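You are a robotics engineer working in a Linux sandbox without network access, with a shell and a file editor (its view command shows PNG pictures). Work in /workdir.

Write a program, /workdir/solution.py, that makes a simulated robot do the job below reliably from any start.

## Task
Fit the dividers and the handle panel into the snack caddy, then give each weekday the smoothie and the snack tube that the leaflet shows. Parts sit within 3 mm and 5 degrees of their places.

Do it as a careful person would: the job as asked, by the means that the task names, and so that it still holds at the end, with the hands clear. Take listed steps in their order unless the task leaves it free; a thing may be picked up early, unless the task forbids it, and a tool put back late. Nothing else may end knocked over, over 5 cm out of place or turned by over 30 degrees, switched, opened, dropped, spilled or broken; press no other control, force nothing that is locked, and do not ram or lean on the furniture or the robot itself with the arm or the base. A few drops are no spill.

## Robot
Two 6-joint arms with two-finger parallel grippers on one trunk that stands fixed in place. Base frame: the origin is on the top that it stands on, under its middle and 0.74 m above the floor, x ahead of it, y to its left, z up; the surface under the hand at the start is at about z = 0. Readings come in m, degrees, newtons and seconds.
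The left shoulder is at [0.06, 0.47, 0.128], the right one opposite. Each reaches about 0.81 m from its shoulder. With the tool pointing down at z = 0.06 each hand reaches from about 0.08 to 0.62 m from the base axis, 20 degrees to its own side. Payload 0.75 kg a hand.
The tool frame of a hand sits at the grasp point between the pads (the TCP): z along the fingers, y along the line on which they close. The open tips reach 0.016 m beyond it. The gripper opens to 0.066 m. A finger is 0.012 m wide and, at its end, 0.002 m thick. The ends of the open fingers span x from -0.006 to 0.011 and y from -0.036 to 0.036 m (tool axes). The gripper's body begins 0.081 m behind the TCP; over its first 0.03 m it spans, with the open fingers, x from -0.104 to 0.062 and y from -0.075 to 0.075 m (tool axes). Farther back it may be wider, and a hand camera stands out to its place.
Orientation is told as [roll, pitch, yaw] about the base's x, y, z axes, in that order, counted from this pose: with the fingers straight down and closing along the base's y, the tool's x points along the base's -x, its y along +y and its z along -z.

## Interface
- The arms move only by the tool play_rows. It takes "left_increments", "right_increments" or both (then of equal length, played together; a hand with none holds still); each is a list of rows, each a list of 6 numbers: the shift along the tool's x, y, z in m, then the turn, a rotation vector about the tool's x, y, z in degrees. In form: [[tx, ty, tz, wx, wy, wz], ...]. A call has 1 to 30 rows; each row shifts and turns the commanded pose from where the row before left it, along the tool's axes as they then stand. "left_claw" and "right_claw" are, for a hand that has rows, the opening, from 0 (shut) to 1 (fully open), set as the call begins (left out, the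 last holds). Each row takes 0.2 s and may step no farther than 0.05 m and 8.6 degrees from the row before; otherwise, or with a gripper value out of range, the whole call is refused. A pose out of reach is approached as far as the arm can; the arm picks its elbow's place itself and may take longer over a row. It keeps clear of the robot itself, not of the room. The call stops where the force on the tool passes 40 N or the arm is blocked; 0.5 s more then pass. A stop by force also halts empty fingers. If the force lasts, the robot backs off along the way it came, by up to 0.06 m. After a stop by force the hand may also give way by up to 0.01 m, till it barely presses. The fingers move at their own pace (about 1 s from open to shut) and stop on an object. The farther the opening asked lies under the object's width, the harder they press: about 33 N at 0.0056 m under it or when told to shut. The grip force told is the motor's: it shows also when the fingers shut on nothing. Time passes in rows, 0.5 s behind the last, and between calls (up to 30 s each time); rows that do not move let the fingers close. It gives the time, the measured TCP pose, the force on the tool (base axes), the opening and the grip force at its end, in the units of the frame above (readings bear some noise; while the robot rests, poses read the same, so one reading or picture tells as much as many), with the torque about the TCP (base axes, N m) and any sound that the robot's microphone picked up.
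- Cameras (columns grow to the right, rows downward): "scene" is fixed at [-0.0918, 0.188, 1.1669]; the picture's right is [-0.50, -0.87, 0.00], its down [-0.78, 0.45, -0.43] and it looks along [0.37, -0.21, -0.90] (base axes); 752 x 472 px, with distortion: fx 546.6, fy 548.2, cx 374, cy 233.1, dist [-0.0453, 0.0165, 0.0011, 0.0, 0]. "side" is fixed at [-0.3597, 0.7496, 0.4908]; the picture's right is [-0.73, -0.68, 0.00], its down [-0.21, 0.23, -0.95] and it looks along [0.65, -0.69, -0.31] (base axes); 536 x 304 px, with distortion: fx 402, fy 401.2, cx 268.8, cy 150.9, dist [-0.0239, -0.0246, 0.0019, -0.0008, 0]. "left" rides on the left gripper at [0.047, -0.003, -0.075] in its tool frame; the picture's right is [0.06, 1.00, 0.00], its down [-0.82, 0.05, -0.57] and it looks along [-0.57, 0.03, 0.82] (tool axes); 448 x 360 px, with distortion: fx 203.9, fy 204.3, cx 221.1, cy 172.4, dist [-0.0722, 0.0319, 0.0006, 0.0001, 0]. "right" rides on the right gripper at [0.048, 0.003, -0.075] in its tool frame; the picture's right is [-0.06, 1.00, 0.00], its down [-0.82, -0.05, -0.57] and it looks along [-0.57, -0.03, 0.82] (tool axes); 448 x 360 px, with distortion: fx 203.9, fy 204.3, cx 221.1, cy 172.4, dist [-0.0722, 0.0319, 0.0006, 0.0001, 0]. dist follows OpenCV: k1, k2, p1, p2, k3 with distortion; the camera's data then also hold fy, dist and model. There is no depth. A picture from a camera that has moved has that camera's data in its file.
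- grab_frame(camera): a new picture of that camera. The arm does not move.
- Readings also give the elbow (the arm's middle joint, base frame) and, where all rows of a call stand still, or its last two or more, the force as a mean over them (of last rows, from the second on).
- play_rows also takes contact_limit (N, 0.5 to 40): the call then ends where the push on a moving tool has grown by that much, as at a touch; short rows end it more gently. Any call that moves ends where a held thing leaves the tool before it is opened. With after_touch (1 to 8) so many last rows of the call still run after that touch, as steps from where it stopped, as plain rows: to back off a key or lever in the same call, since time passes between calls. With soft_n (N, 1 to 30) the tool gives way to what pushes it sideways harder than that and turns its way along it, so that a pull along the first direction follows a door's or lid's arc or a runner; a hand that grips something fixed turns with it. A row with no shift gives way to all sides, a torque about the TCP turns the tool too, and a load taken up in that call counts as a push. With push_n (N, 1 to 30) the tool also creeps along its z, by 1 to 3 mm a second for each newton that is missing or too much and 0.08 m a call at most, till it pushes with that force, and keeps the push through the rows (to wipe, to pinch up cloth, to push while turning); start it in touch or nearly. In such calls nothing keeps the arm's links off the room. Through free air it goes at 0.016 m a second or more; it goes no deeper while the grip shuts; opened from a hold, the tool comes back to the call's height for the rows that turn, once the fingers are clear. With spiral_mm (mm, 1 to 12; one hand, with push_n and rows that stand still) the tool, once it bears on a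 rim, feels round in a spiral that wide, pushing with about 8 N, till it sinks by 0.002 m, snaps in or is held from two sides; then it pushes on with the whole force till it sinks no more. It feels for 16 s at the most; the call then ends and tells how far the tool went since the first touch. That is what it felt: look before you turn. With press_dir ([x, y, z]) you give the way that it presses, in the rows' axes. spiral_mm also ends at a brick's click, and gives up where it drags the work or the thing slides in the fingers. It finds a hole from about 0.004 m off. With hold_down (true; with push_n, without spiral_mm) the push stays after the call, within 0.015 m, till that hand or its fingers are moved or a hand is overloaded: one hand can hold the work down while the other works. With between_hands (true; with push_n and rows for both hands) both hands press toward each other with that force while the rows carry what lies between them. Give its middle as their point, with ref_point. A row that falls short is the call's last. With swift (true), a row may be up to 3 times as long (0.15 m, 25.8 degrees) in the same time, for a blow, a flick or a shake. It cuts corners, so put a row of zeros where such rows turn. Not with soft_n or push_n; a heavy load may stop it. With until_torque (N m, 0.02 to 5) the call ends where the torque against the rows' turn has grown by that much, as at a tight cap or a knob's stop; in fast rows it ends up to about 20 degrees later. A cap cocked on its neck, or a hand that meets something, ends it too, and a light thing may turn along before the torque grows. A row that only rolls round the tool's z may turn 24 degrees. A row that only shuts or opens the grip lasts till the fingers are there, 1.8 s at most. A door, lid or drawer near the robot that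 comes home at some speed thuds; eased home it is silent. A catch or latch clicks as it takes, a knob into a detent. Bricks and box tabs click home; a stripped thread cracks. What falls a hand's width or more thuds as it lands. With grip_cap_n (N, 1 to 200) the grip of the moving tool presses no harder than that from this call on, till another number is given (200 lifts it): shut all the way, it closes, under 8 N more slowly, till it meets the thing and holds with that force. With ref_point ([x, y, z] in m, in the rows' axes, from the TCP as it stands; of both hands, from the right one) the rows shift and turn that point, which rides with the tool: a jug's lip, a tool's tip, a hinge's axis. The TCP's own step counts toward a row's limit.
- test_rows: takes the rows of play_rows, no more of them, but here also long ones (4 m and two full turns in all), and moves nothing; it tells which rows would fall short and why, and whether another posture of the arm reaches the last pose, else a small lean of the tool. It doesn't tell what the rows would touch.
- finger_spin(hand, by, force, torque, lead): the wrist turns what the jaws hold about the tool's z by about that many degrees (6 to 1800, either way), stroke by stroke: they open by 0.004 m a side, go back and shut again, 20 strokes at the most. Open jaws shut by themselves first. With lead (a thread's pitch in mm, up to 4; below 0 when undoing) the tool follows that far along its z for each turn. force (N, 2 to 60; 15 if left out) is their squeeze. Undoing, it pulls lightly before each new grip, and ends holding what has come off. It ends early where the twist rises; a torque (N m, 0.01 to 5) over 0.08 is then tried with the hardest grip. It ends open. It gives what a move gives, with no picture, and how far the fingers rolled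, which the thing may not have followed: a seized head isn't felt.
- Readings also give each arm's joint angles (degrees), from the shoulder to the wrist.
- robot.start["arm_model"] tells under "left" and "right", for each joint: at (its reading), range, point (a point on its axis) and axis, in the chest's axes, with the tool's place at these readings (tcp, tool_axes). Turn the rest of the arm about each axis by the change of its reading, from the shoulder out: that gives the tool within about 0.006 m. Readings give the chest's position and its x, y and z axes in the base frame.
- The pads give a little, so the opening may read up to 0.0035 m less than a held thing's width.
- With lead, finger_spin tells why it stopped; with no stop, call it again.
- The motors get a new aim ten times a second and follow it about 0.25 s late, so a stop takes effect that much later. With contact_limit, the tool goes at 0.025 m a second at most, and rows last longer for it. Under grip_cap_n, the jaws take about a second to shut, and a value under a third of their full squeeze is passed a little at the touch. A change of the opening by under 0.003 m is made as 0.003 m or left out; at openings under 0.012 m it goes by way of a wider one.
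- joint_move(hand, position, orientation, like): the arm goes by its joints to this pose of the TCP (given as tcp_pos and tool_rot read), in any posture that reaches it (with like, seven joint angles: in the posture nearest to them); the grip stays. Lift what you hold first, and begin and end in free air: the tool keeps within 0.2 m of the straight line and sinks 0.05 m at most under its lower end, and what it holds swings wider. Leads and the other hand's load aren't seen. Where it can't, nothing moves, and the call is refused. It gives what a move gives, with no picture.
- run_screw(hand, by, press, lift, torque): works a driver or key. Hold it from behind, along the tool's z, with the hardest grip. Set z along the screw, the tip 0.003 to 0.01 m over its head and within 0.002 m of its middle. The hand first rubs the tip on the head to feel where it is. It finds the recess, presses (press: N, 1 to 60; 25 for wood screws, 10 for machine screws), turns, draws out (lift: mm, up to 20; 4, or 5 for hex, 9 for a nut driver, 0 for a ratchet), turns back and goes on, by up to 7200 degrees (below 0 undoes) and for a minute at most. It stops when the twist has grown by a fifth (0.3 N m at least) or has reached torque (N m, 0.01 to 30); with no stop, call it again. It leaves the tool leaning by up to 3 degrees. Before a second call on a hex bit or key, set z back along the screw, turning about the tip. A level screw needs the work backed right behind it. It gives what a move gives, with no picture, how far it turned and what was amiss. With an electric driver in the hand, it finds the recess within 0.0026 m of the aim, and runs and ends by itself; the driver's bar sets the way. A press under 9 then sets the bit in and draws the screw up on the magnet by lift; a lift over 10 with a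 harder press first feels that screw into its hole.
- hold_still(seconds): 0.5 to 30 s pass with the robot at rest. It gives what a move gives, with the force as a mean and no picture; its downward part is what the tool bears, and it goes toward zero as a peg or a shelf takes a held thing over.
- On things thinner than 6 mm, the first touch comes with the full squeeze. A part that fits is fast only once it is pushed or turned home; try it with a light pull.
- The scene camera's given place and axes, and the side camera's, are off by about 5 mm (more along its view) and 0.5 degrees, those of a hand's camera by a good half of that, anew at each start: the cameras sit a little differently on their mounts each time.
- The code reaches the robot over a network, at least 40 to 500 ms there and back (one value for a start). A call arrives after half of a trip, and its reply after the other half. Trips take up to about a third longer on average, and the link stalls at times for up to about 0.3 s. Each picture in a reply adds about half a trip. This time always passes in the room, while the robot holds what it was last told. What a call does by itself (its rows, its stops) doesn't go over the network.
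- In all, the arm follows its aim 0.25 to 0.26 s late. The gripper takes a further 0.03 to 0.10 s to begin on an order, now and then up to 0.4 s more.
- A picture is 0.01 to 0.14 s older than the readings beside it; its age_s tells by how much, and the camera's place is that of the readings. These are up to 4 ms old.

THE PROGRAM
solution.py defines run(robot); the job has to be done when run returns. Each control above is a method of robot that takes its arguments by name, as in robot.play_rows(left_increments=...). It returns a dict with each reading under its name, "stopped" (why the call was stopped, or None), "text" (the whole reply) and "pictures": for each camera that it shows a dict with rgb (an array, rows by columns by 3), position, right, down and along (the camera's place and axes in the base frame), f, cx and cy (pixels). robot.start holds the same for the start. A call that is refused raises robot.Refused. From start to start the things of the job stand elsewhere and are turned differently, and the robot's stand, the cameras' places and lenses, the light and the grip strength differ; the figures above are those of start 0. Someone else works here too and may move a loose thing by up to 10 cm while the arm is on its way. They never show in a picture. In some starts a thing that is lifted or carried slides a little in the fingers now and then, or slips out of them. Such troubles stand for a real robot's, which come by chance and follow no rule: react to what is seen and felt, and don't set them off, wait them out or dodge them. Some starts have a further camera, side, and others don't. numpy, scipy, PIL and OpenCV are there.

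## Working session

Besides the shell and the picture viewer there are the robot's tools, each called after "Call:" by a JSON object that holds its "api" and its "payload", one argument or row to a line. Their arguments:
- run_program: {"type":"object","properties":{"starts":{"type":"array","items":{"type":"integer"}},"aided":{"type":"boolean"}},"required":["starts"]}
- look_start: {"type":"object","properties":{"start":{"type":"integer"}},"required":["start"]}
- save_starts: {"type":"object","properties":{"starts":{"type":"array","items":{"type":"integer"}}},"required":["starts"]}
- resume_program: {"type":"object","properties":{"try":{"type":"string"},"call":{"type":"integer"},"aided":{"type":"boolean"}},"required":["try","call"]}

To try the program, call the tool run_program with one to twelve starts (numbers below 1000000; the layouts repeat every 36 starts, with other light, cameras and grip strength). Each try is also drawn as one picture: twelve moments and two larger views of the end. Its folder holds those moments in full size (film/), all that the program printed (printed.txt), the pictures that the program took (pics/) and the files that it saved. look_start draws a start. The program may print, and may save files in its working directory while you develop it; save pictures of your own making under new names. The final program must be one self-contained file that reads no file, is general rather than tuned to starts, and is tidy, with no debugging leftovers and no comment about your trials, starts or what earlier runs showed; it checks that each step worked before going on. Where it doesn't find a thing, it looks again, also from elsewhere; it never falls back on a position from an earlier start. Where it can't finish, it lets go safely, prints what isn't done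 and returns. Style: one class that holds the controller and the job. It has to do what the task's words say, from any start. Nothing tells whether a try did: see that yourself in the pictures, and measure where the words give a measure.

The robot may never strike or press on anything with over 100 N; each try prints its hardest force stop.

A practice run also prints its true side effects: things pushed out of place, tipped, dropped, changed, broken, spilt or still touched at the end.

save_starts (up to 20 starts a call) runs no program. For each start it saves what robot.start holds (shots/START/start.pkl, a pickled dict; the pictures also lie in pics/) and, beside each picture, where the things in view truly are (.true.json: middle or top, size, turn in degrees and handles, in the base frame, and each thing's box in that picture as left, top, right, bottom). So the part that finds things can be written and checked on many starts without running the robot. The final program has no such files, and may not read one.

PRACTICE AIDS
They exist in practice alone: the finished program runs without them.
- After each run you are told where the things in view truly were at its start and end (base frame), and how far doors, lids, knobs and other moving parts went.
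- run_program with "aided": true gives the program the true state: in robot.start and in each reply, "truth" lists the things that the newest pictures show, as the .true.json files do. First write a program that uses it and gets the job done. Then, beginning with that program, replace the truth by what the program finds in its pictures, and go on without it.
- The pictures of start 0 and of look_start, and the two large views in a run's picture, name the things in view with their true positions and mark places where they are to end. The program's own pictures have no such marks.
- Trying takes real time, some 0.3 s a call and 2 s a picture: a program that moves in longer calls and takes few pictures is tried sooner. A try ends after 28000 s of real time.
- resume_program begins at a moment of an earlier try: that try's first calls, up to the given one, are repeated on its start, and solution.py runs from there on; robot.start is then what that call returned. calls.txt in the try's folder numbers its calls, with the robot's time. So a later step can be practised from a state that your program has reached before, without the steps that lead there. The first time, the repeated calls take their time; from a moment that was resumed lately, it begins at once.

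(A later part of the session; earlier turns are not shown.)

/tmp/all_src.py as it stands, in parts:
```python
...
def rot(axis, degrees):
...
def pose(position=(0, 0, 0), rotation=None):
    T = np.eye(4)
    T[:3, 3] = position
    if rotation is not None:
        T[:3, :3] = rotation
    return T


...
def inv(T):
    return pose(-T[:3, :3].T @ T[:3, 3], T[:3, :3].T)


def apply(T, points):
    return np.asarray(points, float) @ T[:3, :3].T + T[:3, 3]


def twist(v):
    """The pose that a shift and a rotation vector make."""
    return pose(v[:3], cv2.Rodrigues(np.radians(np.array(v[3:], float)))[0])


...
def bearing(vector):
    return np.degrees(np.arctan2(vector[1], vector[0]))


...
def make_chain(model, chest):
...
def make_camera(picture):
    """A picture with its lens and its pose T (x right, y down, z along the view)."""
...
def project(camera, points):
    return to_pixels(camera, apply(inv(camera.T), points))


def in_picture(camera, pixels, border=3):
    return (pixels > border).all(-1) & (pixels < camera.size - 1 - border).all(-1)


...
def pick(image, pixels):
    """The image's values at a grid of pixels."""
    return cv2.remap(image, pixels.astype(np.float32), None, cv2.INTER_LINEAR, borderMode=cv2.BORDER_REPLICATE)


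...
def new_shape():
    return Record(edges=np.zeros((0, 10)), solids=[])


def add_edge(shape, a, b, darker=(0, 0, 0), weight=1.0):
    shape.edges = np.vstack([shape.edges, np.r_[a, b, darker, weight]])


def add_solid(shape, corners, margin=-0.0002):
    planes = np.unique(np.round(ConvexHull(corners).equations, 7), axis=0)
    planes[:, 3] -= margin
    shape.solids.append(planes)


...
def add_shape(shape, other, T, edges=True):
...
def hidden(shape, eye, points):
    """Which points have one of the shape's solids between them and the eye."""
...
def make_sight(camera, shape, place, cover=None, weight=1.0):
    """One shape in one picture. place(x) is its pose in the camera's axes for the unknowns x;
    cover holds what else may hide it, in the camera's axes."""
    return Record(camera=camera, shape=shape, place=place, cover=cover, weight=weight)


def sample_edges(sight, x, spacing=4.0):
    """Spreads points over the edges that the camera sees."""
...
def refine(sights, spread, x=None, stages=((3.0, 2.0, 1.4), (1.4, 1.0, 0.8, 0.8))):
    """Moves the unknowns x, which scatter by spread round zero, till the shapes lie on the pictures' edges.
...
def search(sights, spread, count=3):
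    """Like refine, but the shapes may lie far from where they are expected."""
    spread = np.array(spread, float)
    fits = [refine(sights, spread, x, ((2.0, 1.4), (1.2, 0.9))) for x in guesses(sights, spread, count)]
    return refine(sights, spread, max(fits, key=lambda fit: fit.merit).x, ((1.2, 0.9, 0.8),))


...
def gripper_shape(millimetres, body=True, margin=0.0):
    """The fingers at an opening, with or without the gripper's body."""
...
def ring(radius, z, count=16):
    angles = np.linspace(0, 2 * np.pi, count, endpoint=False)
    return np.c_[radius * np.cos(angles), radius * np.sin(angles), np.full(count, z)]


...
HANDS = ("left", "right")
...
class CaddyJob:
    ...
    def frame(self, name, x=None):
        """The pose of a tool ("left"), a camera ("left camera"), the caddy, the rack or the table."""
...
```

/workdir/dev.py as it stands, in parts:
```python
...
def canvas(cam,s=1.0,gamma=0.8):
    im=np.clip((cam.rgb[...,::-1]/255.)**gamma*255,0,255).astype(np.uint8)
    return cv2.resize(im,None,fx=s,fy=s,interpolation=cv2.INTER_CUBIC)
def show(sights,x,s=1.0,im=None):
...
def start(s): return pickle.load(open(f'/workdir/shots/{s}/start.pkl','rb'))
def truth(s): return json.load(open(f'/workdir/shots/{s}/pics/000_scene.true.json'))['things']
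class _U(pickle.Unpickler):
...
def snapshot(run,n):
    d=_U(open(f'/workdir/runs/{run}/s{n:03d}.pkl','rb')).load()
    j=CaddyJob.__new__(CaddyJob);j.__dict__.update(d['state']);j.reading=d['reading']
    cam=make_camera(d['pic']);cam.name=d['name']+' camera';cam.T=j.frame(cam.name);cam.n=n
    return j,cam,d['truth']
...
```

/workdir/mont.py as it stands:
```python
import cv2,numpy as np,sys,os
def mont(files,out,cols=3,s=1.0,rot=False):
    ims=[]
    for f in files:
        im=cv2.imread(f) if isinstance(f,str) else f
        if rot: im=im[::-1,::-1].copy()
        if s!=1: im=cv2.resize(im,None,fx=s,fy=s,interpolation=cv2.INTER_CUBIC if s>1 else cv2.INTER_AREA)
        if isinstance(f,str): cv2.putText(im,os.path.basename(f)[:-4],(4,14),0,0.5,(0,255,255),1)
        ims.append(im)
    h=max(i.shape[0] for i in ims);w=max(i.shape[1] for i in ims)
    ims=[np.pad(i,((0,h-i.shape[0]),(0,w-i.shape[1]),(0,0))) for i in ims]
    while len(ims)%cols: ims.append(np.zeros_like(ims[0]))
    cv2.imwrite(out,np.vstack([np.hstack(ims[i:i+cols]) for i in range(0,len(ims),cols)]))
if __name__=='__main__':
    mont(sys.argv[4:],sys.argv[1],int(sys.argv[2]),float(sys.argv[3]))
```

View /workdir/v/a.jpg

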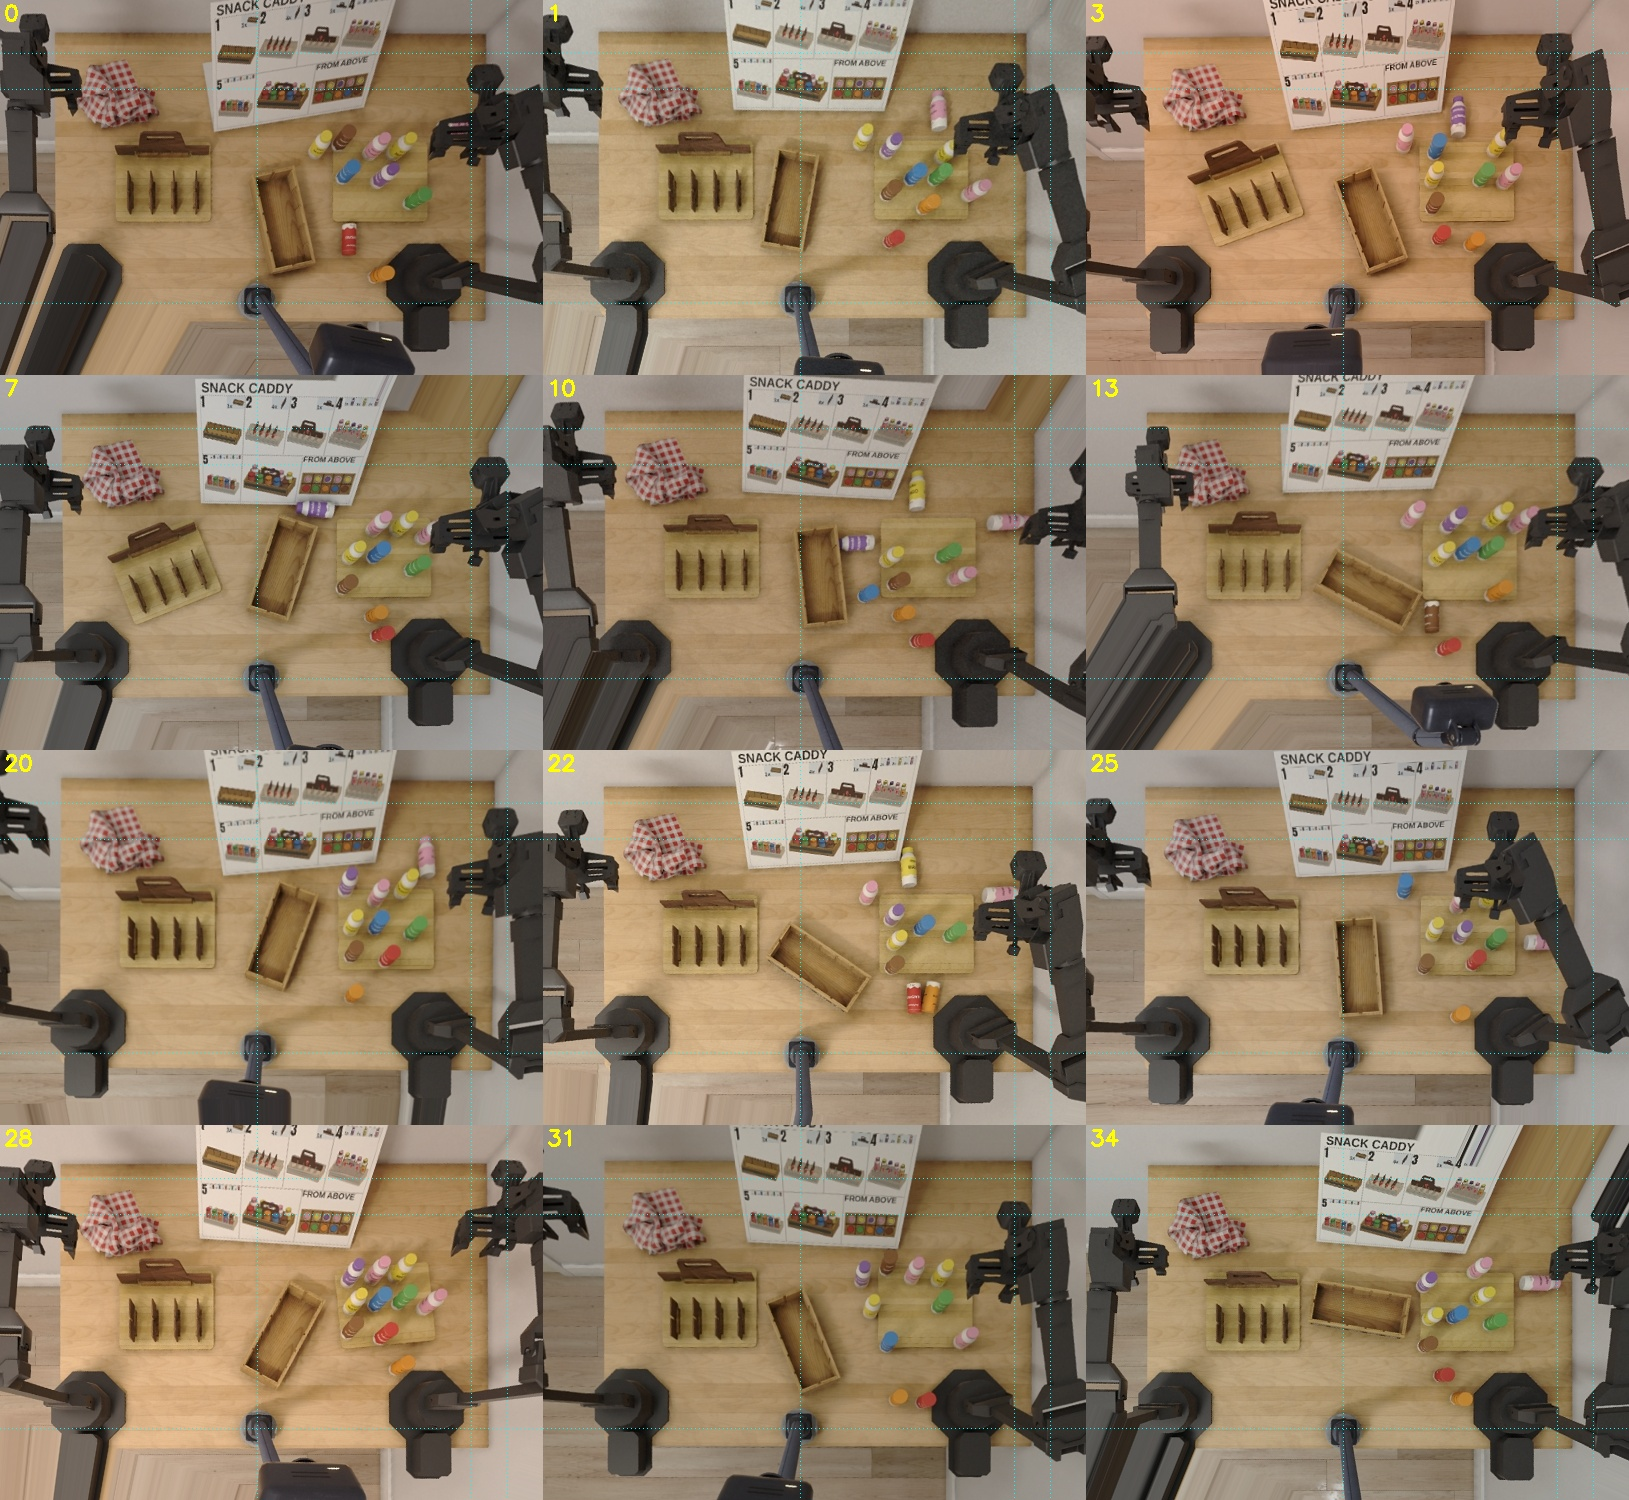

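```bash
cd /workdir && ls runs/012_start7 runs/013_start7 | head -40; cat runs/013_start7/printed.txt | cut -c1-400 | head -40; cat runs/012_start7/printed.txt | cut -c1-400 | head -30; for r in 7 10 13; do grep -n -B2 -A2 "blocked\|force" runs/011_start$r/log.txt | cut -c1-260; done
```

```text
runs/012_start7:
calls.txt
film
film.png
log.txt
moves.pkl
pics
printed.txt
solution.py

runs/013_start7:
calls.txt
film
film.png
printed.txt
solution.py
stopped in row 4 (right hand): the arm was blocked (upper arm on something outside); the commanded pose is now the measured one
[50.9, -32.6, 0.0, 129.6, -3.0, 60.1, 5.4]
18-left_tcp_pos: [0.2996, 0.4689, 0.2974]
19-left_tool_rot: [-0.1, -10.0, 0.1]
20:left_wrist_force: [-1.0, -0.3, -0.5]
21-left_ft_torque: [0.01, 0.03, -0.06]
22-left_opening: 0.0659
23:left_grip_force: 0.0
24-left_joint angles: [0.2, -27.6, 0.0, 103.6, 0.0, 94.1, 0.3]
25-left_elbow: [-0.0261, 0.4701, 0.4219]
--
29-left_tcp_pos: [0.2996, 0.4689, 0.2974]
30-left_tool_rot: [-0.1, -10.0, 0.1]
31:left_wrist_force: [0.2, -0.3, -0.2]
32-left_ft_torque: [0.0, 0.04, -0.07]
33-left_opening: 0.0659
34:left_grip_force: 0.2
35-left_joint angles: [0.2, -27.6, 0.0, 103.6, 0.0, 94.1, 0.3]
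36-left_elbow: [-0.0261, 0.4701, 0.4219]
31-left_tcp_pos: [0.2999, 0.4694, 0.3005]
32-left_tool_rot: [0.2, -10.1, -0.1]
33:left_wrist_force: [0.1, -0.1, 0.4]
34-left_ft_torque: [0.0, 0.1, -0.04]
35-left_opening: 0.0659
36:left_grip_force: 0.0
37-left_joint angles: [0.4, -27.5, 0.0, 102.9, -0.3, 94.6, 0.2]
38-left_elbow: [-0.026, 0.4709, 0.422]
18-left_tcp_pos: [0.2991, 0.4703, 0.3012]
19-left_tool_rot: [0.1, -10.2, 0.0]
20:left_wrist_force: [-1.1, 0.8, -1.2]
21-left_ft_torque: [0.03, -0.06, -0.09]
22-left_opening: 0.066
23:left_grip_force: 0.1
24-left_joint angles: [0.0, -27.6, 0.0, 102.9, 0.0, 94.6, -0.1]
25-left_elbow: [-0.026, 0.47, 0.421]
--
502-left_tcp_pos: [0.2473, -0.0656, 0.1502]
503-left_tool_rot: [-13.7, -81.5, -107.1]
504:left_wrist_force: [0.0, 1.9, 2.7]
505-left_ft_torque: [0.12, -0.35, 0.11]
506-left_opening: 0.0006
507:left_grip_force: 22.0
508-left_joint angles: [51.7, 33.7, 0.0, 89.7, 94.4, 68.2, -120.8]
509-left_elbow: [0.194, 0.3, 0.3441]
```

```bash
cd /workdir && python3 - <<'E'
from dev import *
s=start(7)
for h in HANDS:
    m=s['arm_model'][h]
    print(h,{k:np.array(v) for k,v in m.items() if k in('range','at')})
    print(make_chain(m,np.array(s['chest position'])))
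E
```

```text
left {'at': array([ 0.22, -3.7 ,  0.  , 99.38, -0.14, 85.46, -0.06]), 'range': array([[-175.,  175.],
       [-104.,   70.],
       [   0.,    0.],
       [   2.,  178.],
       [-175.,  175.],
       [-105.,  126.],
       [-175.,  175.]])}
namespace(shoulder=array([0.06 , 0.47 , 0.128]), signs=array([-1.,  1.,  1., -1.,  1., -1.]), limits=array([[-175.,  175.],
       [-104.,   70.],
       [   2.,  178.],
       [-175.,  175.],
       [-105.,  126.],
       [-175.,  175.]]), upper=np.float64(0.3059394384514687), fore=np.float64(0.29997591569991083), hand=np.float64(0.1998386849436315), bend=np.float64(11.231615017954855))
right {'at': array([ 29.17, -20.93,   0.  ,  93.8 ,  -0.05, 108.28,  29.04]), 'range': array([[-175.,  175.],
       [-104.,   70.],
       [   0.,    0.],
       [   2.,  178.],
       [-175.,  175.],
       [-105.,  126.],
       [-175.,  175.]])}
namespace(shoulder=array([ 0.06 , -0.47 ,  0.128]), signs=array([1., 1., 1., 1., 1., 1.]), limits=array([[-175.,  175.],
       [-104.,   70.],
       [   2.,  178.],
       [-175.,  175.],
       [-105.,  126.],
       [-175.,  175.]]), upper=np.float64(0.3058713128098155), fore=np.float64(0.2999678982824662), hand=np.float64(0.1997383037877312), bend=np.float64(11.231763744885281))
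```

```bash
cd /workdir && grep -n "  go right" runs/011_start7/log.txt | cut -c1-220 | head -30; cat runs/013_start7/calls.txt | cut -c1-200 | tail -8; tail -30 runs/013_start7/solution.py
```

```text
3:    7   go right 8 [ 300. -470.  300.] miss [-2.1  0.4  0.1] [-0.1 -0.1 -0.2] F [2.7, 1.1, 3.1] 
10:   13   go right 9 [ 405. -321.  196.] miss [-0.5  0.2  0.2] [0.1 0.2 0. ] F [-4.8, -2.3, -1.7] 
11:   17   go right 12 [ 294. -286.  183.] miss [ 1.6  0.9 -0.7] [ 0.  -0.1 -0.2] F [2.2, 0.3, 2.3] 
12:   20   go right 10 [ 332. -459.  183.] miss [ 1.2 -1.9  1. ] [ 0.  -0.4  0.5] F [0.0, -0.3, 1.5] 
13:   24   go right 12 [ 404. -386.  196.] miss [-1.7 -1.7 -0.1] [0.2 0.3 0.6] F [-4.6, -1.3, -2.6] 
14:   26   go right 8 [ 292. -424.  187.] miss [ 1.2  2.3 -1.1] [ 0.1  0.4 -0.8] F [2.7, 0.2, 1.4] 
15:   30   go right 11 [ 177. -308.  178.] miss [ 1.  -0.4  0.7] [-0.  -0.2  0.1] F [1.6, 1.1, 1.8] 
16:   33   go right 9 [ 331. -321.  187.] miss [-0.8 -1.9  1.9] [0.1 0.1 0.4] F [-0.9, 1.0, 0.6] 
17:   36   go right 12 [ 218. -275.  174.] miss [11.4 -2.5 12. ] [0.9 2.8 1.8] F [-0.1, -1.5, -2.8] time_s: 36.5
27:   38   go right 2 [ 230. -278.  190.] miss [0.5 2.2 1.6] [-0.3 -0.4 -0.3] F [-1.4, 0.0, -2.8] 
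28:   41   go right 12 [ 166. -185.  234.] miss [ 67.9 -86.4 -41.8] [-1.3 15.9 -3.8] F [1.6, 2.4, -0.1] time_s: 40.6
21 30.2 s grab_frame
22 33.0 s play_rows
23 33.3 s grab_frame
24 36.5 s play_rows
25 36.7 s grab_frame
26 38.2 s play_rows
27 39.2 s joint_move
28 40.6 s play_rows
            self.watch(HANDS)
            self.settle(hand, self.over(hand, seat, depth + 0.004))
            self.move(hand, self.over(hand, seat, depth - 0.009), 0.002, free=False)
            self.watch(["right"])
            self.log("heights", self.heights(part, seat) * 1e3)
            if self.heights(part, seat).max() < depth - 0.004:
                break
            self.move(hand, raised(self.frame(hand), 0.014), free=False)
        self.move(hand, self.over(hand, seat, -0.002), 0.004, free=False)
        self.watch(["right"])
        self.log("heights", self.heights(part, seat) * 1e3)
        self.grip(hand, 0.02)
        self.attend(part, np.zeros(6), "caddy", seat)
        self.move(hand, raised(self.frame(hand), 0.05))

    def assembly_place(self):
        """The nearest place for the caddy at which the left arm reaches all seats."""
        now = self.x[SLOT["caddy"]]
        shifts = np.array([(x, y, yaw) for x in np.arange(-0.15, 0.06, 0.015) for y in np.arange(-0.03, 0.16, 0.015)
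                           for yaw in np.arange(-90, 91, 10.0)])
        points = np.vstack([self.room, apply(self.frame("rack"), edge_points(rack_shape()))])
        points = points[points[:, 2] < 0.03]
        for shift in sorted(shifts, key=lambda s: np.linalg.norm(s * [1, 1, 0.0015])):
            if all(self.seat_plan(part, seat, flat_pose(*now + shift)) for part, seat in zip(self.parts[::-1], SEATS[::-1])) \
                    and all((abs(apply(inv(flat_pose(*now + shift * share)), points))[:, :2] - (LENGTH, WIDTH)).max(1).min() > 0.008 * share
                            for share in (1, 0.75, 0.5, 0.25)):
                return now + shift

def run(robot):
    print(robot.start['stopped']);print(robot.start['right_joint angles'])
```

View /workdir/runs/013_start7/film.png

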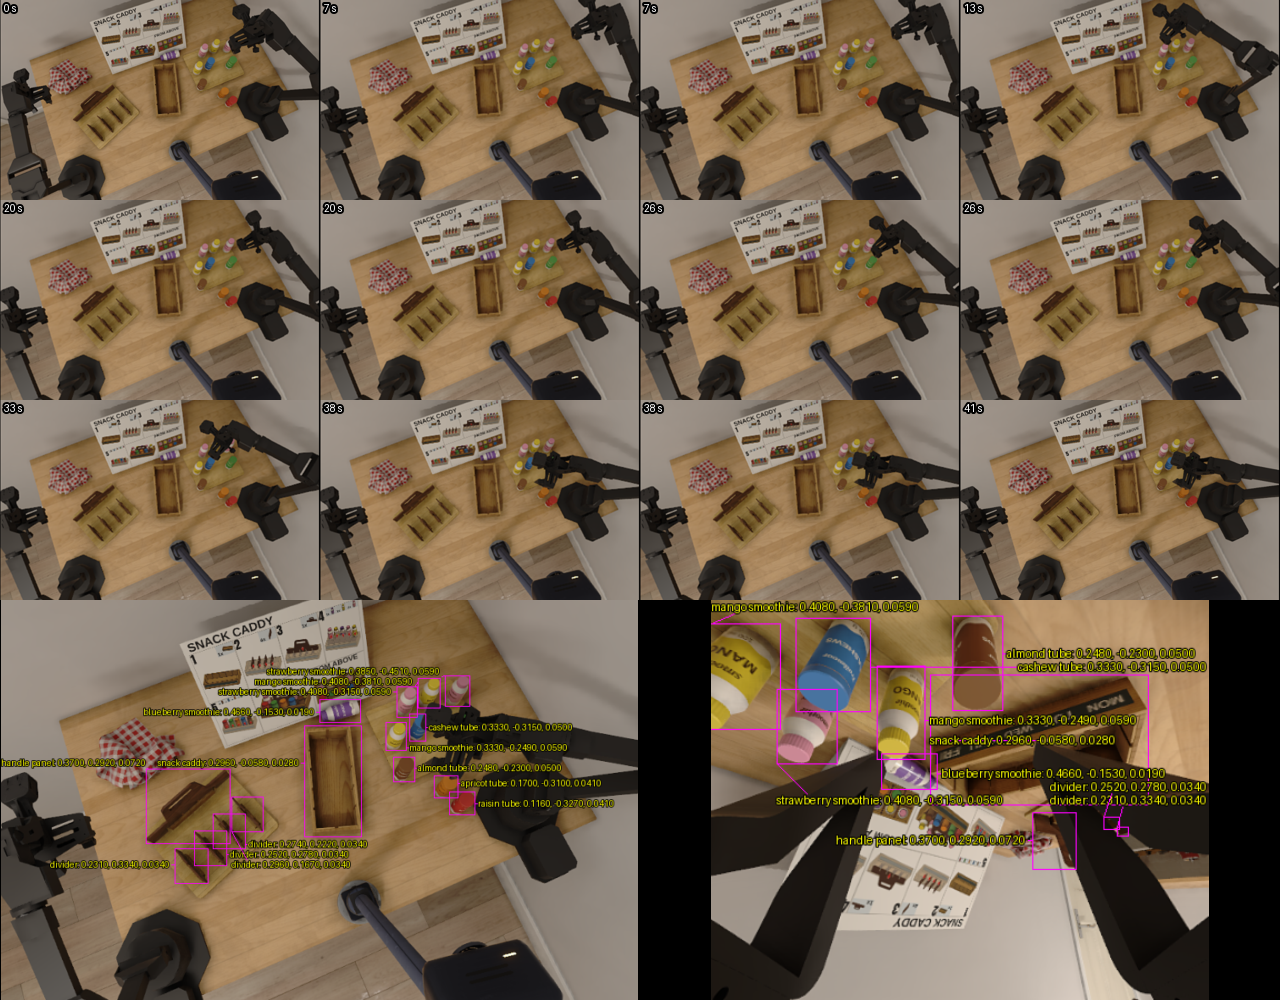

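```bash
cd /workdir && python3 - <<'E'
from dev import *
import dev
for r in ('011_start7','011_start10','011_start13','011_start2'):
    F=open(f'runs/{r}/moves.pkl','rb')
    out=[]
    while 1:
        try: m=dev._U(F).load()
        except EOFError: break
        if m['h']!='right': continue
        q=m['q'];ch=m['chain']
        R=rot('z',q[0])@rot('y',q[1])
        pts=ch.shoulder+np.array([(-0.03,s*0.045,0.31) for s in(-1,1)])@R.T
        out.append((round(pts[:,1].min(),3),q[:3].round(0).tolist(),round(float(abs(q-m['goal']).max()),1)))
    print(r,sorted(out)[:5])
E
```

```text
011_start7 [(np.float64(-0.648), [51.0, -33.0, 130.0], 48.8), (np.float64(-0.646), [48.0, -34.0, 130.0], 0.5), (np.float64(-0.646), [48.0, -34.0, 131.0], 4.8), (np.float64(-0.63), [54.0, -26.0, 125.0], 0.3), (np.float64(-0.606), [38.0, -26.0, 128.0], 0.4)]
011_start10 [(np.float64(-0.651), [48.0, -35.0, 131.0], 28.1), (np.float64(-0.65), [47.0, -35.0, 132.0], 0.8), (np.float64(-0.65), [47.0, -35.0, 136.0], 3.0), (np.float64(-0.623), [29.0, -43.0, 141.0], 0.5), (np.float64(-0.611), [42.0, -26.0, 127.0], 0.2)]
011_start13 [(np.float64(-0.653), [51.0, -34.0, 127.0], 19.7), (np.float64(-0.652), [51.0, -34.0, 126.0], 0.7), (np.float64(-0.636), [82.0, -26.0, 125.0], 0.4), (np.float64(-0.607), [38.0, -27.0, 128.0], 0.8), (np.float64(-0.586), [28.0, -26.0, 122.0], 0.6)]
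011_start2 [(np.float64(-0.663), [69.0, -32.0, 126.0], 0.0), (np.float64(-0.663), [69.0, -32.0, 126.0], 10.0), (np.float64(-0.653), [46.0, -37.0, 132.0], 0.5), (np.float64(-0.653), [46.0, -37.0, 133.0], 3.9), (np.float64(-0.63), [85.0, -25.0, 121.0], 0.7)]
```

```bash
cd /workdir
cat > t14.py <<'E'
from dev import *
ims=[]
for run,n,box in (('011_start2',5,(0,0,260,180)),('011_start2',7,(190,0,448,180)),('011_start10',9,(0,0,260,180)),('011_start13',5,(0,30,260,210)),('011_start13',9,(188,0,448,180)),('011_start10',5,(0,0,260,180))):
    j,c,t=snapshot(run,n); im=canvas(c,1,0.9)[box[1]:box[3],box[0]:box[2]]; ims.append(cv2.resize(im,None,fx=2.5,fy=2.5,interpolation=cv2.INTER_CUBIC))
mont(ims,'v/a.jpg',3)
E
python3 t14.py
```

```text
(no output)
```

View /workdir/v/a.jpg

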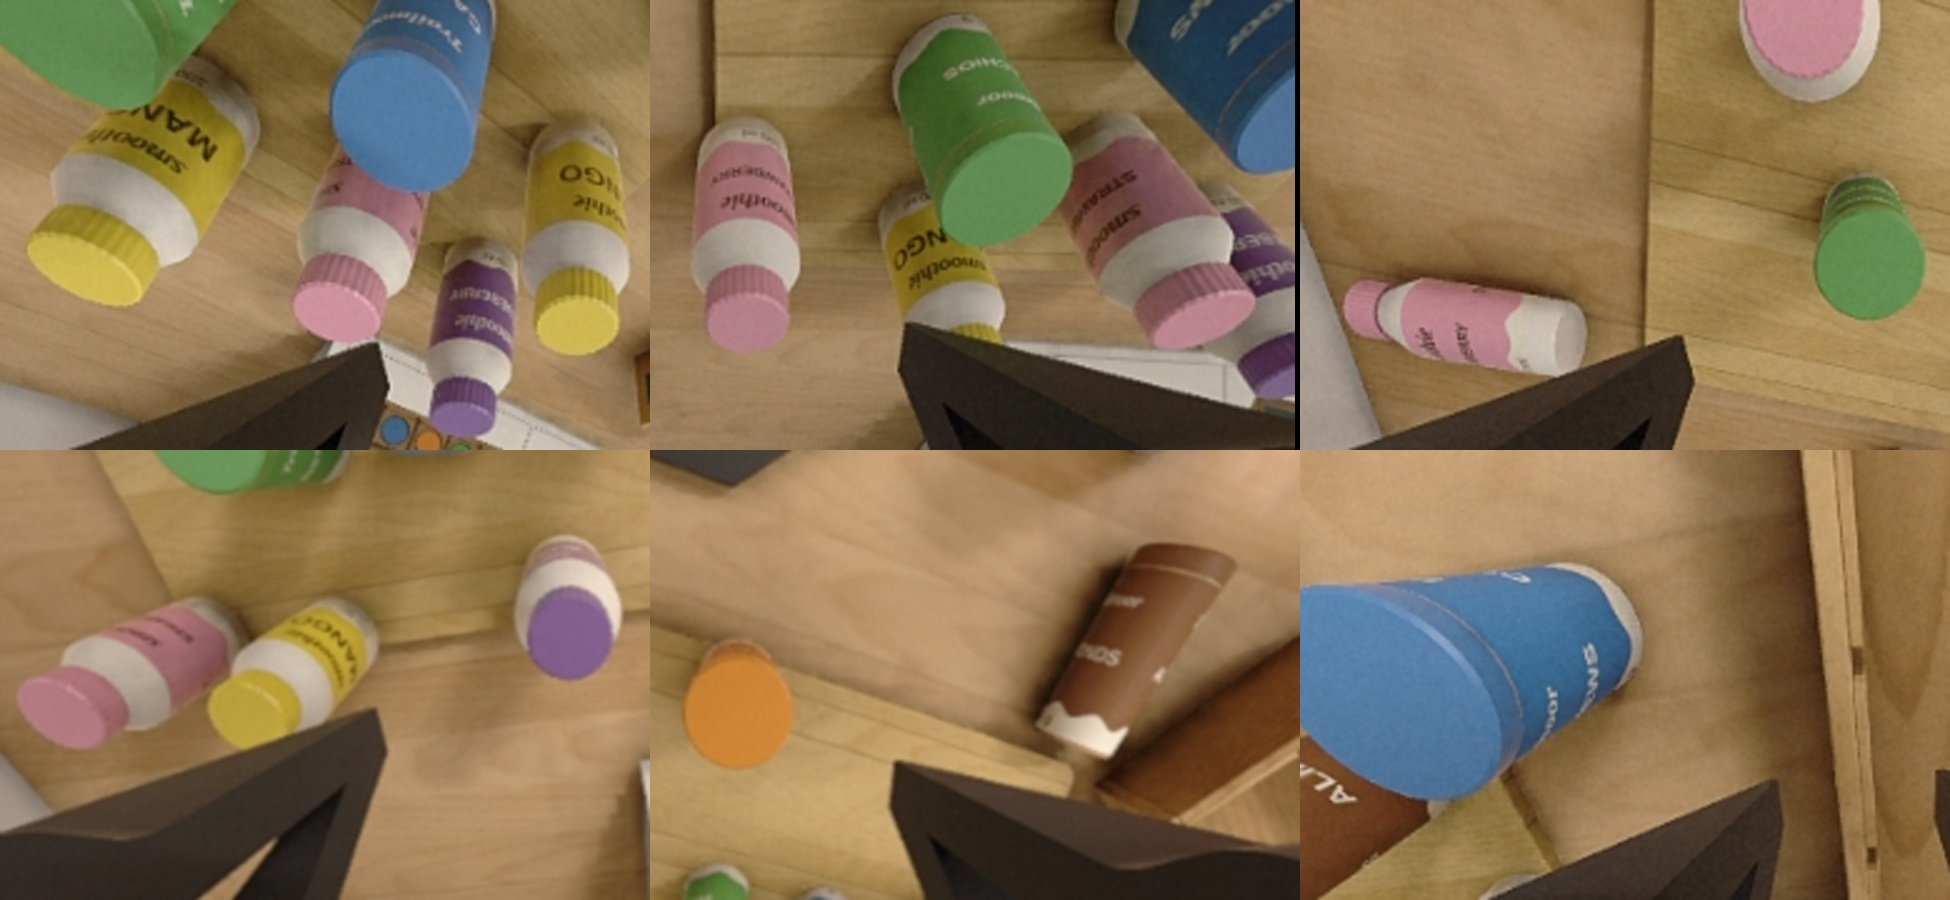

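```bash
cd /workdir && cat > t16.py <<'E'
from dev import *
def round_shape(profile,rings,eye,pieces):
    shape=new_shape()
    for z,r,w in rings:
        c=ring(r*1.006,z,24)
        for a,b in zip(c,np.roll(c,-1,0)): add_edge(shape,a,b,weight=w)
    for (z0,r0),(z1,r1) in zip(profile,profile[1:]):
        if z1>z0+0.002:
            c=(r0+(r1-r0)/(z1-z0)*(eye[2]-z0))/np.hypot(*eye[:2])
            if abs(c)<0.97:
                for s in(-1,1):
                    u=rot('z',bearing(eye)+s*np.degrees(np.arccos(c)))[:,0]
                    add_edge(shape,u*r0+(0,0,z0),u*r1+(0,0,z1))
    for p in pieces: add_solid(shape,np.vstack([ring(r,z,12) for z,r in p]))
    return shape
def smoothie(p,eye):
    rb,zs,rn,zc,rc,H,zb,rt=np.array(p)/1000
    prof=[(zb,rb),(zs,rb),(zc,rn),(zc,rc),(H,rt)]
    return round_shape(prof,[(zb,rb,0.5),(zs,rb,1),(zc,rc,1),(H,rt,1)],eye,[prof[:3],prof[3:]])
def tube(p,eye):
    rb,zl,rl,H,zb,rt=np.array(p)/1000
    prof=[(zb,rb),(zl,rb),(zl,rl),(H,rt)]
    return round_shape(prof,[(zb,rb,0.5),(H,rt,1)],eye,[[prof[0],(H,rb)]])
P={'smoothie':[19.5,73,13,87,14.5,99.5,1.5,14.5],'tube':[18,73,18.4,81.5,0.5,18.4]};F={'smoothie':smoothie,'tube':tube}
views=[];ims=[]
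for run in('011_start2','011_start7','011_start10','011_start13'):
    for n in range(4,14):
        j,c,tr=snapshot(run,n)
        if c.name!='right camera': continue
        its=[t for t in tr if t['name'].split()[-1] in F and t['tilt']<3]
        if len(its)<3: continue
        sh=new_shape();Ts=[]
        for t in its:
            k=t['name'].split()[-1];T=pose(np.array(t['centre'])-(0,0,t['size'][2]/2));Ts.append(T)
            add_shape(sh,F[k](P[k],apply(inv(T),c.T[:3,3])),T)
        cov=add_shape(new_shape(),gripper_shape(66,False,0.0015),inv(c.T)@j.frame('right'))
        si=make_sight(c,sh,lambda v:inv(c.T@twist(v)),cov)
        fit=search([si],(0.006,0.006,0.006,2.5,2.5,2.5))
        if fit.score<0.6: continue
        c.T=c.T@twist(fit.x)
        if len(ims)<6 and n%2: ims.append(show([make_sight(c,sh,lambda v:inv(c.T),cov)],np.zeros(1),1.45))
        for t,T in zip(its,Ts):
            cv=new_shape();cv.solids=list(cov.solids)
            for u,U in zip(its,Ts):
                if u is not t: k=u['name'].split()[-1];add_shape(cv,F[k](P[k],np.array([1.,0,0])),inv(c.T)@U,False)
            if np.linalg.norm(T[:3,3]-c.T[:3,3])<0.3: views.append((t['name'],c,T,cv))
mont(ims,'v/a.jpg',3)
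print(len(views))
pickle.dump(views,open('itemviews.pkl','wb'))
def value(k,p):
    s=n=0
    for name,c,T,cv in views:
        if not name.endswith(k): continue
        si=make_sight(c,F[k](p,apply(inv(T),c.T[:3,3])),lambda v:inv(c.T)@pose(v)@T,cv)
        sample_edges(si,np.zeros(3))
        if len(si.pixels)<40: continue
        f=refine([si],(0.001,0.001,0.0004),None,((1.2,0.8),(0.6,)));s+=f.score;n+=1
    return s/n
for k in P:
    for it in range(2):
        for i in range(len(P[k])):
            ds=[-1,-0.5,0,0.5,1] if P[k][i]<25 and P[k][i]>5 else [-2,-1,0,1,2]
            ds=np.array(ds)/(1+it)
            v=[value(k,np.array(P[k])+d*np.eye(len(P[k]))[i]) for d in ds]
            P[k][i]+=ds[np.argmax(v)]
            print(k,i,np.round(v,3),P[k][i],flush=True)
print(P)
E
time python3 t16.py
```

```text
181
smoothie 0 [0.437 0.487 0.567 0.584 0.528] 20.0
smoothie 1 [0.638 0.605 0.584 0.565 0.554] 71.0
smoothie 2 [0.638 0.638 0.638 0.639 0.64 ] 14.0
smoothie 3 [0.579 0.599 0.64  0.661 0.654] 88.0
smoothie 4 [0.659 0.68  0.661 0.617 0.578] 14.0
smoothie 5 [0.621 0.646 0.68  0.682 0.637] 100.5
smoothie 6 [0.677 0.678 0.682 0.69  0.698] 3.5
smoothie 7 [0.684 0.725 0.698 0.628 0.573] 14.0
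smoothie 0 [0.707 0.729 0.725 0.693 0.642] 19.75
smoothie 1 [0.71  0.724 0.729 0.724 0.708] 71.0
smoothie 2 [0.728 0.729 0.729 0.729 0.729] 13.75
smoothie 3 [0.696 0.717 0.729 0.727 0.716] 88.0
smoothie 4 [0.72  0.732 0.729 0.711 0.684] 13.75
smoothie 5 [0.709 0.729 0.732 0.718 0.692] 100.5
smoothie 6 [0.722 0.727 0.732 0.735 0.738] 4.5
smoothie 7 [0.693 0.723 0.738 0.731 0.702] 14.0
tube 0 [0.604 0.675 0.74  0.714 0.616] 18.0
tube 1 [0.741 0.743 0.74  0.739 0.741] 72.0
tube 2 [0.73  0.739 0.743 0.74  0.739] 18.4
tube 3 [0.687 0.727 0.743 0.744 0.73 ] 82.5
tube 4 [0.738 0.741 0.744 0.748 0.753] 2.5
tube 5 [0.575 0.675 0.753 0.673 0.545] 18.4
tube 0 [0.692 0.731 0.753 0.745 0.71 ] 18.0
tube 1 [0.751 0.751 0.753 0.754 0.754] 73.0
tube 2 [0.751 0.754 0.754 0.753 0.75 ] 18.4
tube 3 [0.742 0.753 0.754 0.749 0.738] 82.5
tube 4 [0.749 0.751 0.754 0.756 0.756] 3.5
tube 5 [0.681 0.731 0.756 0.731 0.672] 18.4
{'smoothie': [np.float64(19.75), np.float64(71.0), np.float64(13.75), np.float64(88.0), np.float64(13.75), np.float64(100.5), np.float64(4.5), np.float64(14.0)], 'tube': [np.float64(18.0), np.float64(73.0), np.float64(18.4), np.float64(82.5), np.float64(3.5), np.float64(18.4)]}
real	1m2.996s
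user	1m1.623s
sys	0m1.340s
```

View /workdir/v/a.jpg

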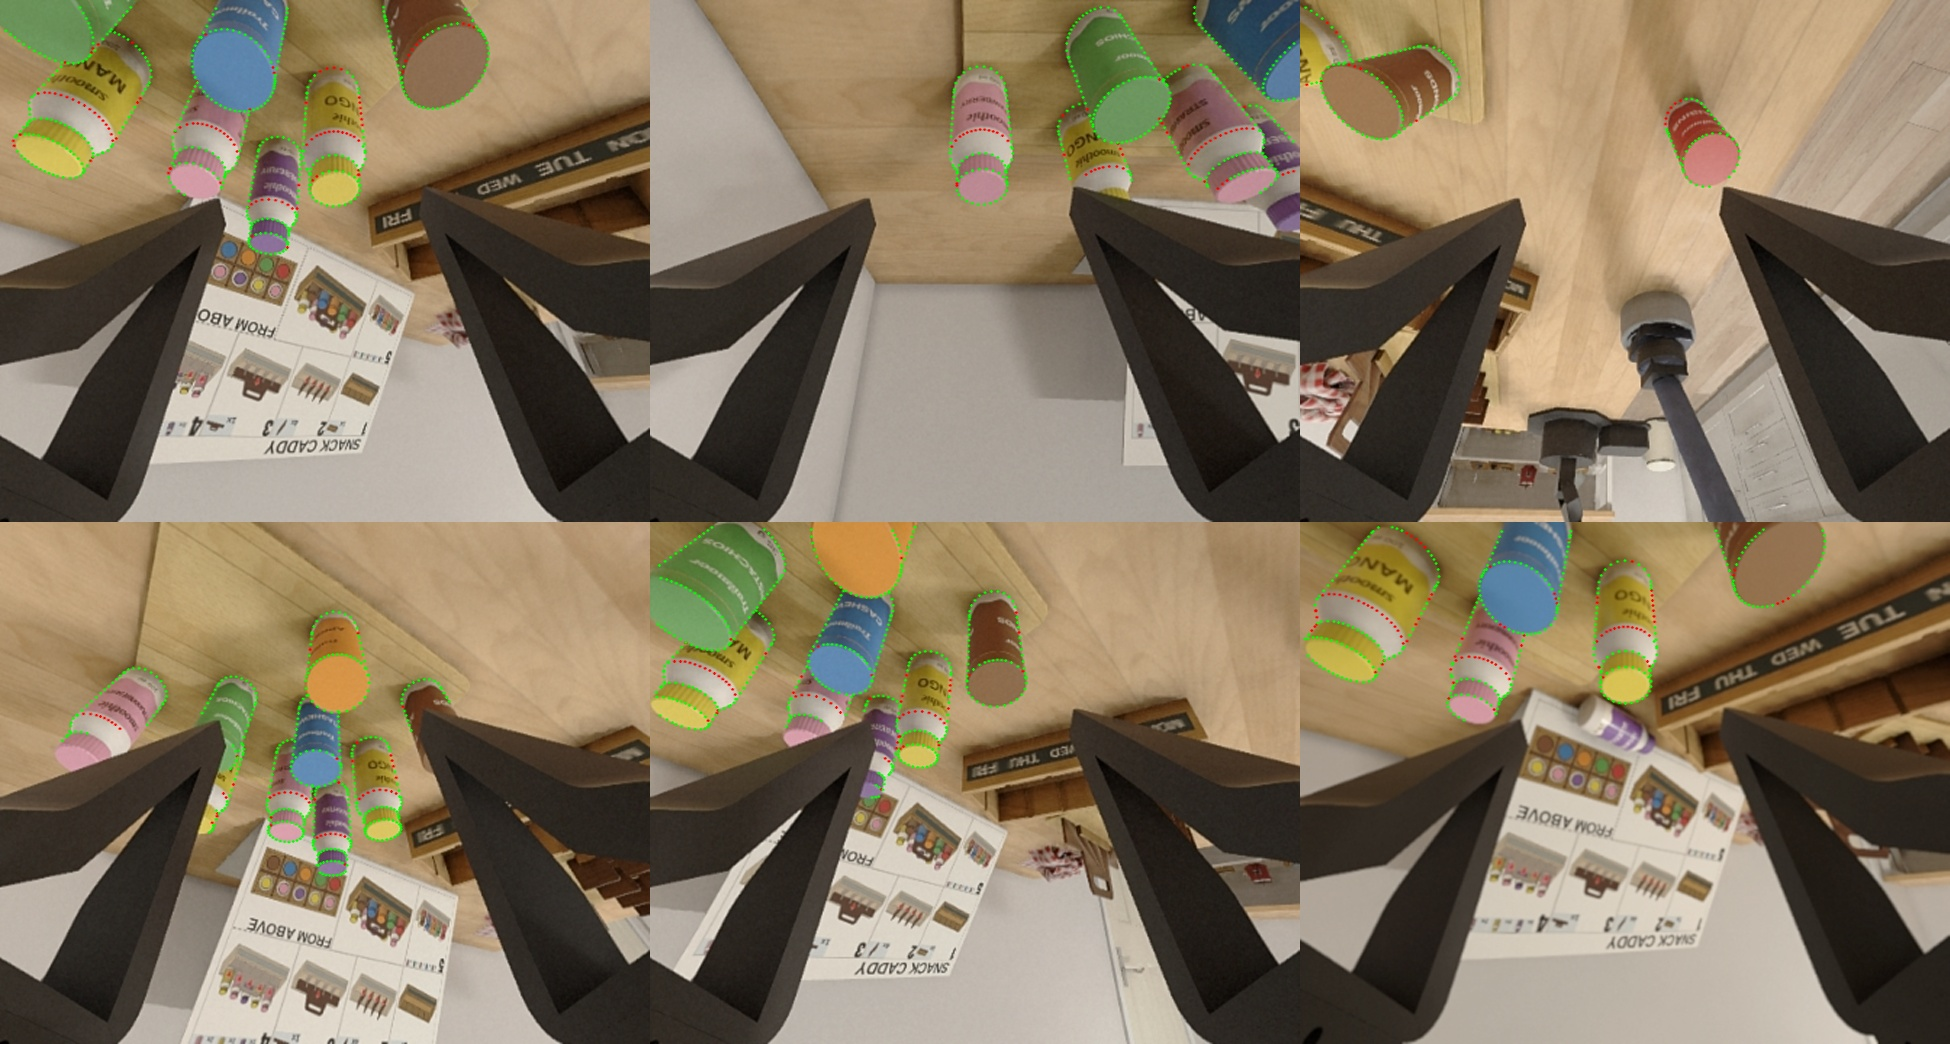

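```bash
cd /workdir && cat > t17.py <<'E'
from dev import *
from collections import defaultdict
D=defaultdict(list)
def logim(c): return np.log(cv2.GaussianBlur(c.rgb.astype(np.float32),(0,0),0.6)+14)
def feat(l): return np.stack([l[...,0]-l[...,1],l[...,1]-l[...,2],l.mean(-1)],-1)
def table(c,L,cover=None):
    g=np.array([(x,y,0) for x in np.arange(0,0.72,0.02) for y in np.arange(-0.6,0.52,0.02)])
    px=project(c,g);ok=in_picture(c,px)&(apply(inv(c.T),g)[:,2]>0.02)
    if cover: ok&=~hidden(cover,np.zeros(3),apply(inv(c.T),g))
    return np.median(pick(L,px[ok][None])[0],0)
tb=[]
for s in range(36):
    c=make_camera(start(s)['pictures']['scene']);L=feat(logim(c));t0=table(c,L);tb.append(t0)
    for t in truth(s):
        k=t['name'].split()[0]
        if t['name'].split()[-1] in('tube','smoothie') and t['tilt']<3:
            top=np.array(t['centre'])+(0,0,t['size'][2]/2)
            b=t['box'];p=project(c,top);m=project(c,np.array(t['centre']));p+=np.array([b[0]+b[2],b[1]+b[3]])/2-m
            D[k+' scene'].append(pick(L,p[None,None])[0,0]-t0)
    D['board scene'].append(pick(L,project(c,np.array([[[0.25,-0.4,0.009]]])))[0,0]-t0)
    D['paper scene'].append(np.median(pick(L,project(c,np.array([[[0.62+a,b,0.0] for a in(0.04,0.06,0.08) for b in np.arange(-0.2,0.05,0.01)]])))[0],0)-t0)
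    t=[t for t in truth(s) if 'caddy' in t['name']][0];D['caddy scene'].append(pick(L,project(c,np.array([[t['centre']]])))[0,0]-t0)
    t=[t for t in truth(s) if 'panel' in t['name']][0];D['panel scene'].append(pick(L,project(c,np.array([[t['centre']]])))[0,0]-t0)
print('table',np.mean(tb,0),np.std(tb,0))
import dev
views=dev._U(open('itemviews.pkl','rb')).load()
for name,c,T,cv in views:
    L=feat(logim(c));t0=table(c,L,cv);H=0.1 if 'smoo' in name else 0.082
    e=c.T[:3,3]-T[:3,3];e[2]=0;d=np.linalg.norm(e);e/=d
    for tag,p in((' top',T[:3,3]+(0,0,H)),(' side',T[:3,3]+(0,0,0.028 if H>0.09 else 0.02)+0.019*e),(' white',T[:3,3]+(0,0,0.076)+0.017*e)):
        px=project(c,p)
        if tag!=' top' and d<0.06 or tag==' white' and H<0.09: continue
        if in_picture(c,px) and not hidden(cv,np.zeros(3),apply(inv(c.T),p[None]))[0]: D[(name.split()[0] if tag!=' white' else '')+tag].append(pick(L,px[None,None])[0,0]-t0)
for k in sorted(D):
    v=np.array(D[k]);print('%-18s'%k,len(v),np.median(v,0).round(2),np.percentile(v,12,axis=0).round(2),np.percentile(v,88,axis=0).round(2))
E
python3 t17.py
```

```text
table [0.213 0.348 4.749] [0.034 0.042 0.103]
 white             43 [-0.14 -0.24  0.29] [-0.15 -0.27  0.1 ] [-0.12 -0.21  0.42]
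almond scene       35 [ 0.19  0.15 -0.4 ] [ 0.14  0.1  -0.45] [ 0.23  0.19 -0.36]
almond side        14 [ 0.33  0.15 -1.04] [ 0.23  0.07 -1.1 ] [ 0.37  0.22 -0.47]
almond top         12 [ 0.08  0.07 -0.22] [ 0.06 -0.07 -0.37] [ 0.11  0.13 -0.1 ]
apricot scene      34 [ 0.23  0.59 -0.13] [ 0.23  0.57 -0.16] [ 0.24  0.62 -0.08]
apricot side       3 [ 0.3   0.46 -0.63] [ 0.21  0.26 -0.63] [ 0.42  0.55 -0.43]
apricot top        7 [0.22 0.48 0.  ] [ 0.2   0.38 -0.07] [0.23 0.53 0.06]
blueberry scene    32 [ 0.12 -0.79 -0.07] [ 0.09 -0.88 -0.1 ] [ 0.16 -0.73 -0.05]
blueberry side     4 [ 0.24 -0.66 -0.57] [ 0.22 -0.72 -0.65] [ 0.28 -0.35 -0.44]
blueberry top      5 [ 0.05 -0.68 -0.02] [ 0.05 -0.72 -0.06] [ 0.07 -0.65  0.03]
board scene        36 [-0.01  0.2  -0.1 ] [-0.03  0.07 -0.29] [0.01 0.3  0.04]
caddy scene        36 [ 0.07  0.25 -0.19] [ 0.06  0.22 -0.25] [ 0.09  0.29 -0.15]
cashew scene       36 [-0.72 -0.65 -0.11] [-0.77 -0.69 -0.13] [-0.66 -0.62 -0.08]
cashew side        10 [-0.41 -0.47 -0.65] [-0.55 -0.51 -0.87] [-0.32 -0.34  0.15]
cashew top         17 [-0.57 -0.6   0.  ] [-0.62 -0.63 -0.03] [-0.54 -0.57  0.12]
mango scene        67 [-0.09  0.69  0.08] [-0.09  0.61  0.  ] [-0.08  0.72  0.11]
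mango side         28 [-0.02  0.88 -0.4 ] [-0.06  0.7  -0.56] [ 0.02  1.01 -0.18]
mango top          18 [-0.08  0.52  0.16] [-0.09  0.49  0.11] [-0.07  0.58  0.22]
panel scene        36 [ 0.21  0.05 -0.73] [ 0.16  0.   -0.9 ] [ 0.25  0.11 -0.57]
paper scene        36 [-0.15 -0.25  0.35] [-0.16 -0.28  0.08] [-0.11 -0.2   0.45]
pistachio scene    35 [-0.61  0.29 -0.21] [-0.66  0.24 -0.24] [-0.57  0.32 -0.17]
pistachio side     10 [-0.53  0.36 -0.5 ] [-0.64  0.19 -0.68] [-0.33  0.5  -0.33]
pistachio top      17 [-0.56  0.18 -0.11] [-0.58  0.16 -0.14] [-0.55  0.23 -0.05]
raisin scene       34 [ 0.82 -0.18 -0.39] [ 0.78 -0.22 -0.44] [ 0.87 -0.15 -0.35]
raisin side        1 [ 0.67  0.03 -1.06] [ 0.67  0.03 -1.06] [ 0.67  0.03 -1.06]
raisin top         4 [ 0.44 -0.2  -0.12] [ 0.27 -0.25 -0.13] [ 0.62 -0.18  0.11]
strawberry scene   50 [ 0.16 -0.43  0.26] [ 0.15 -0.47  0.15] [ 0.17 -0.4   0.31]
strawberry side    15 [ 0.18 -0.33  0.02] [ 0.15 -0.36 -0.36] [ 0.21 -0.15  0.16]
strawberry top     17 [ 0.16 -0.41  0.25] [ 0.14 -0.43  0.2 ] [ 0.17 -0.39  0.33]
```

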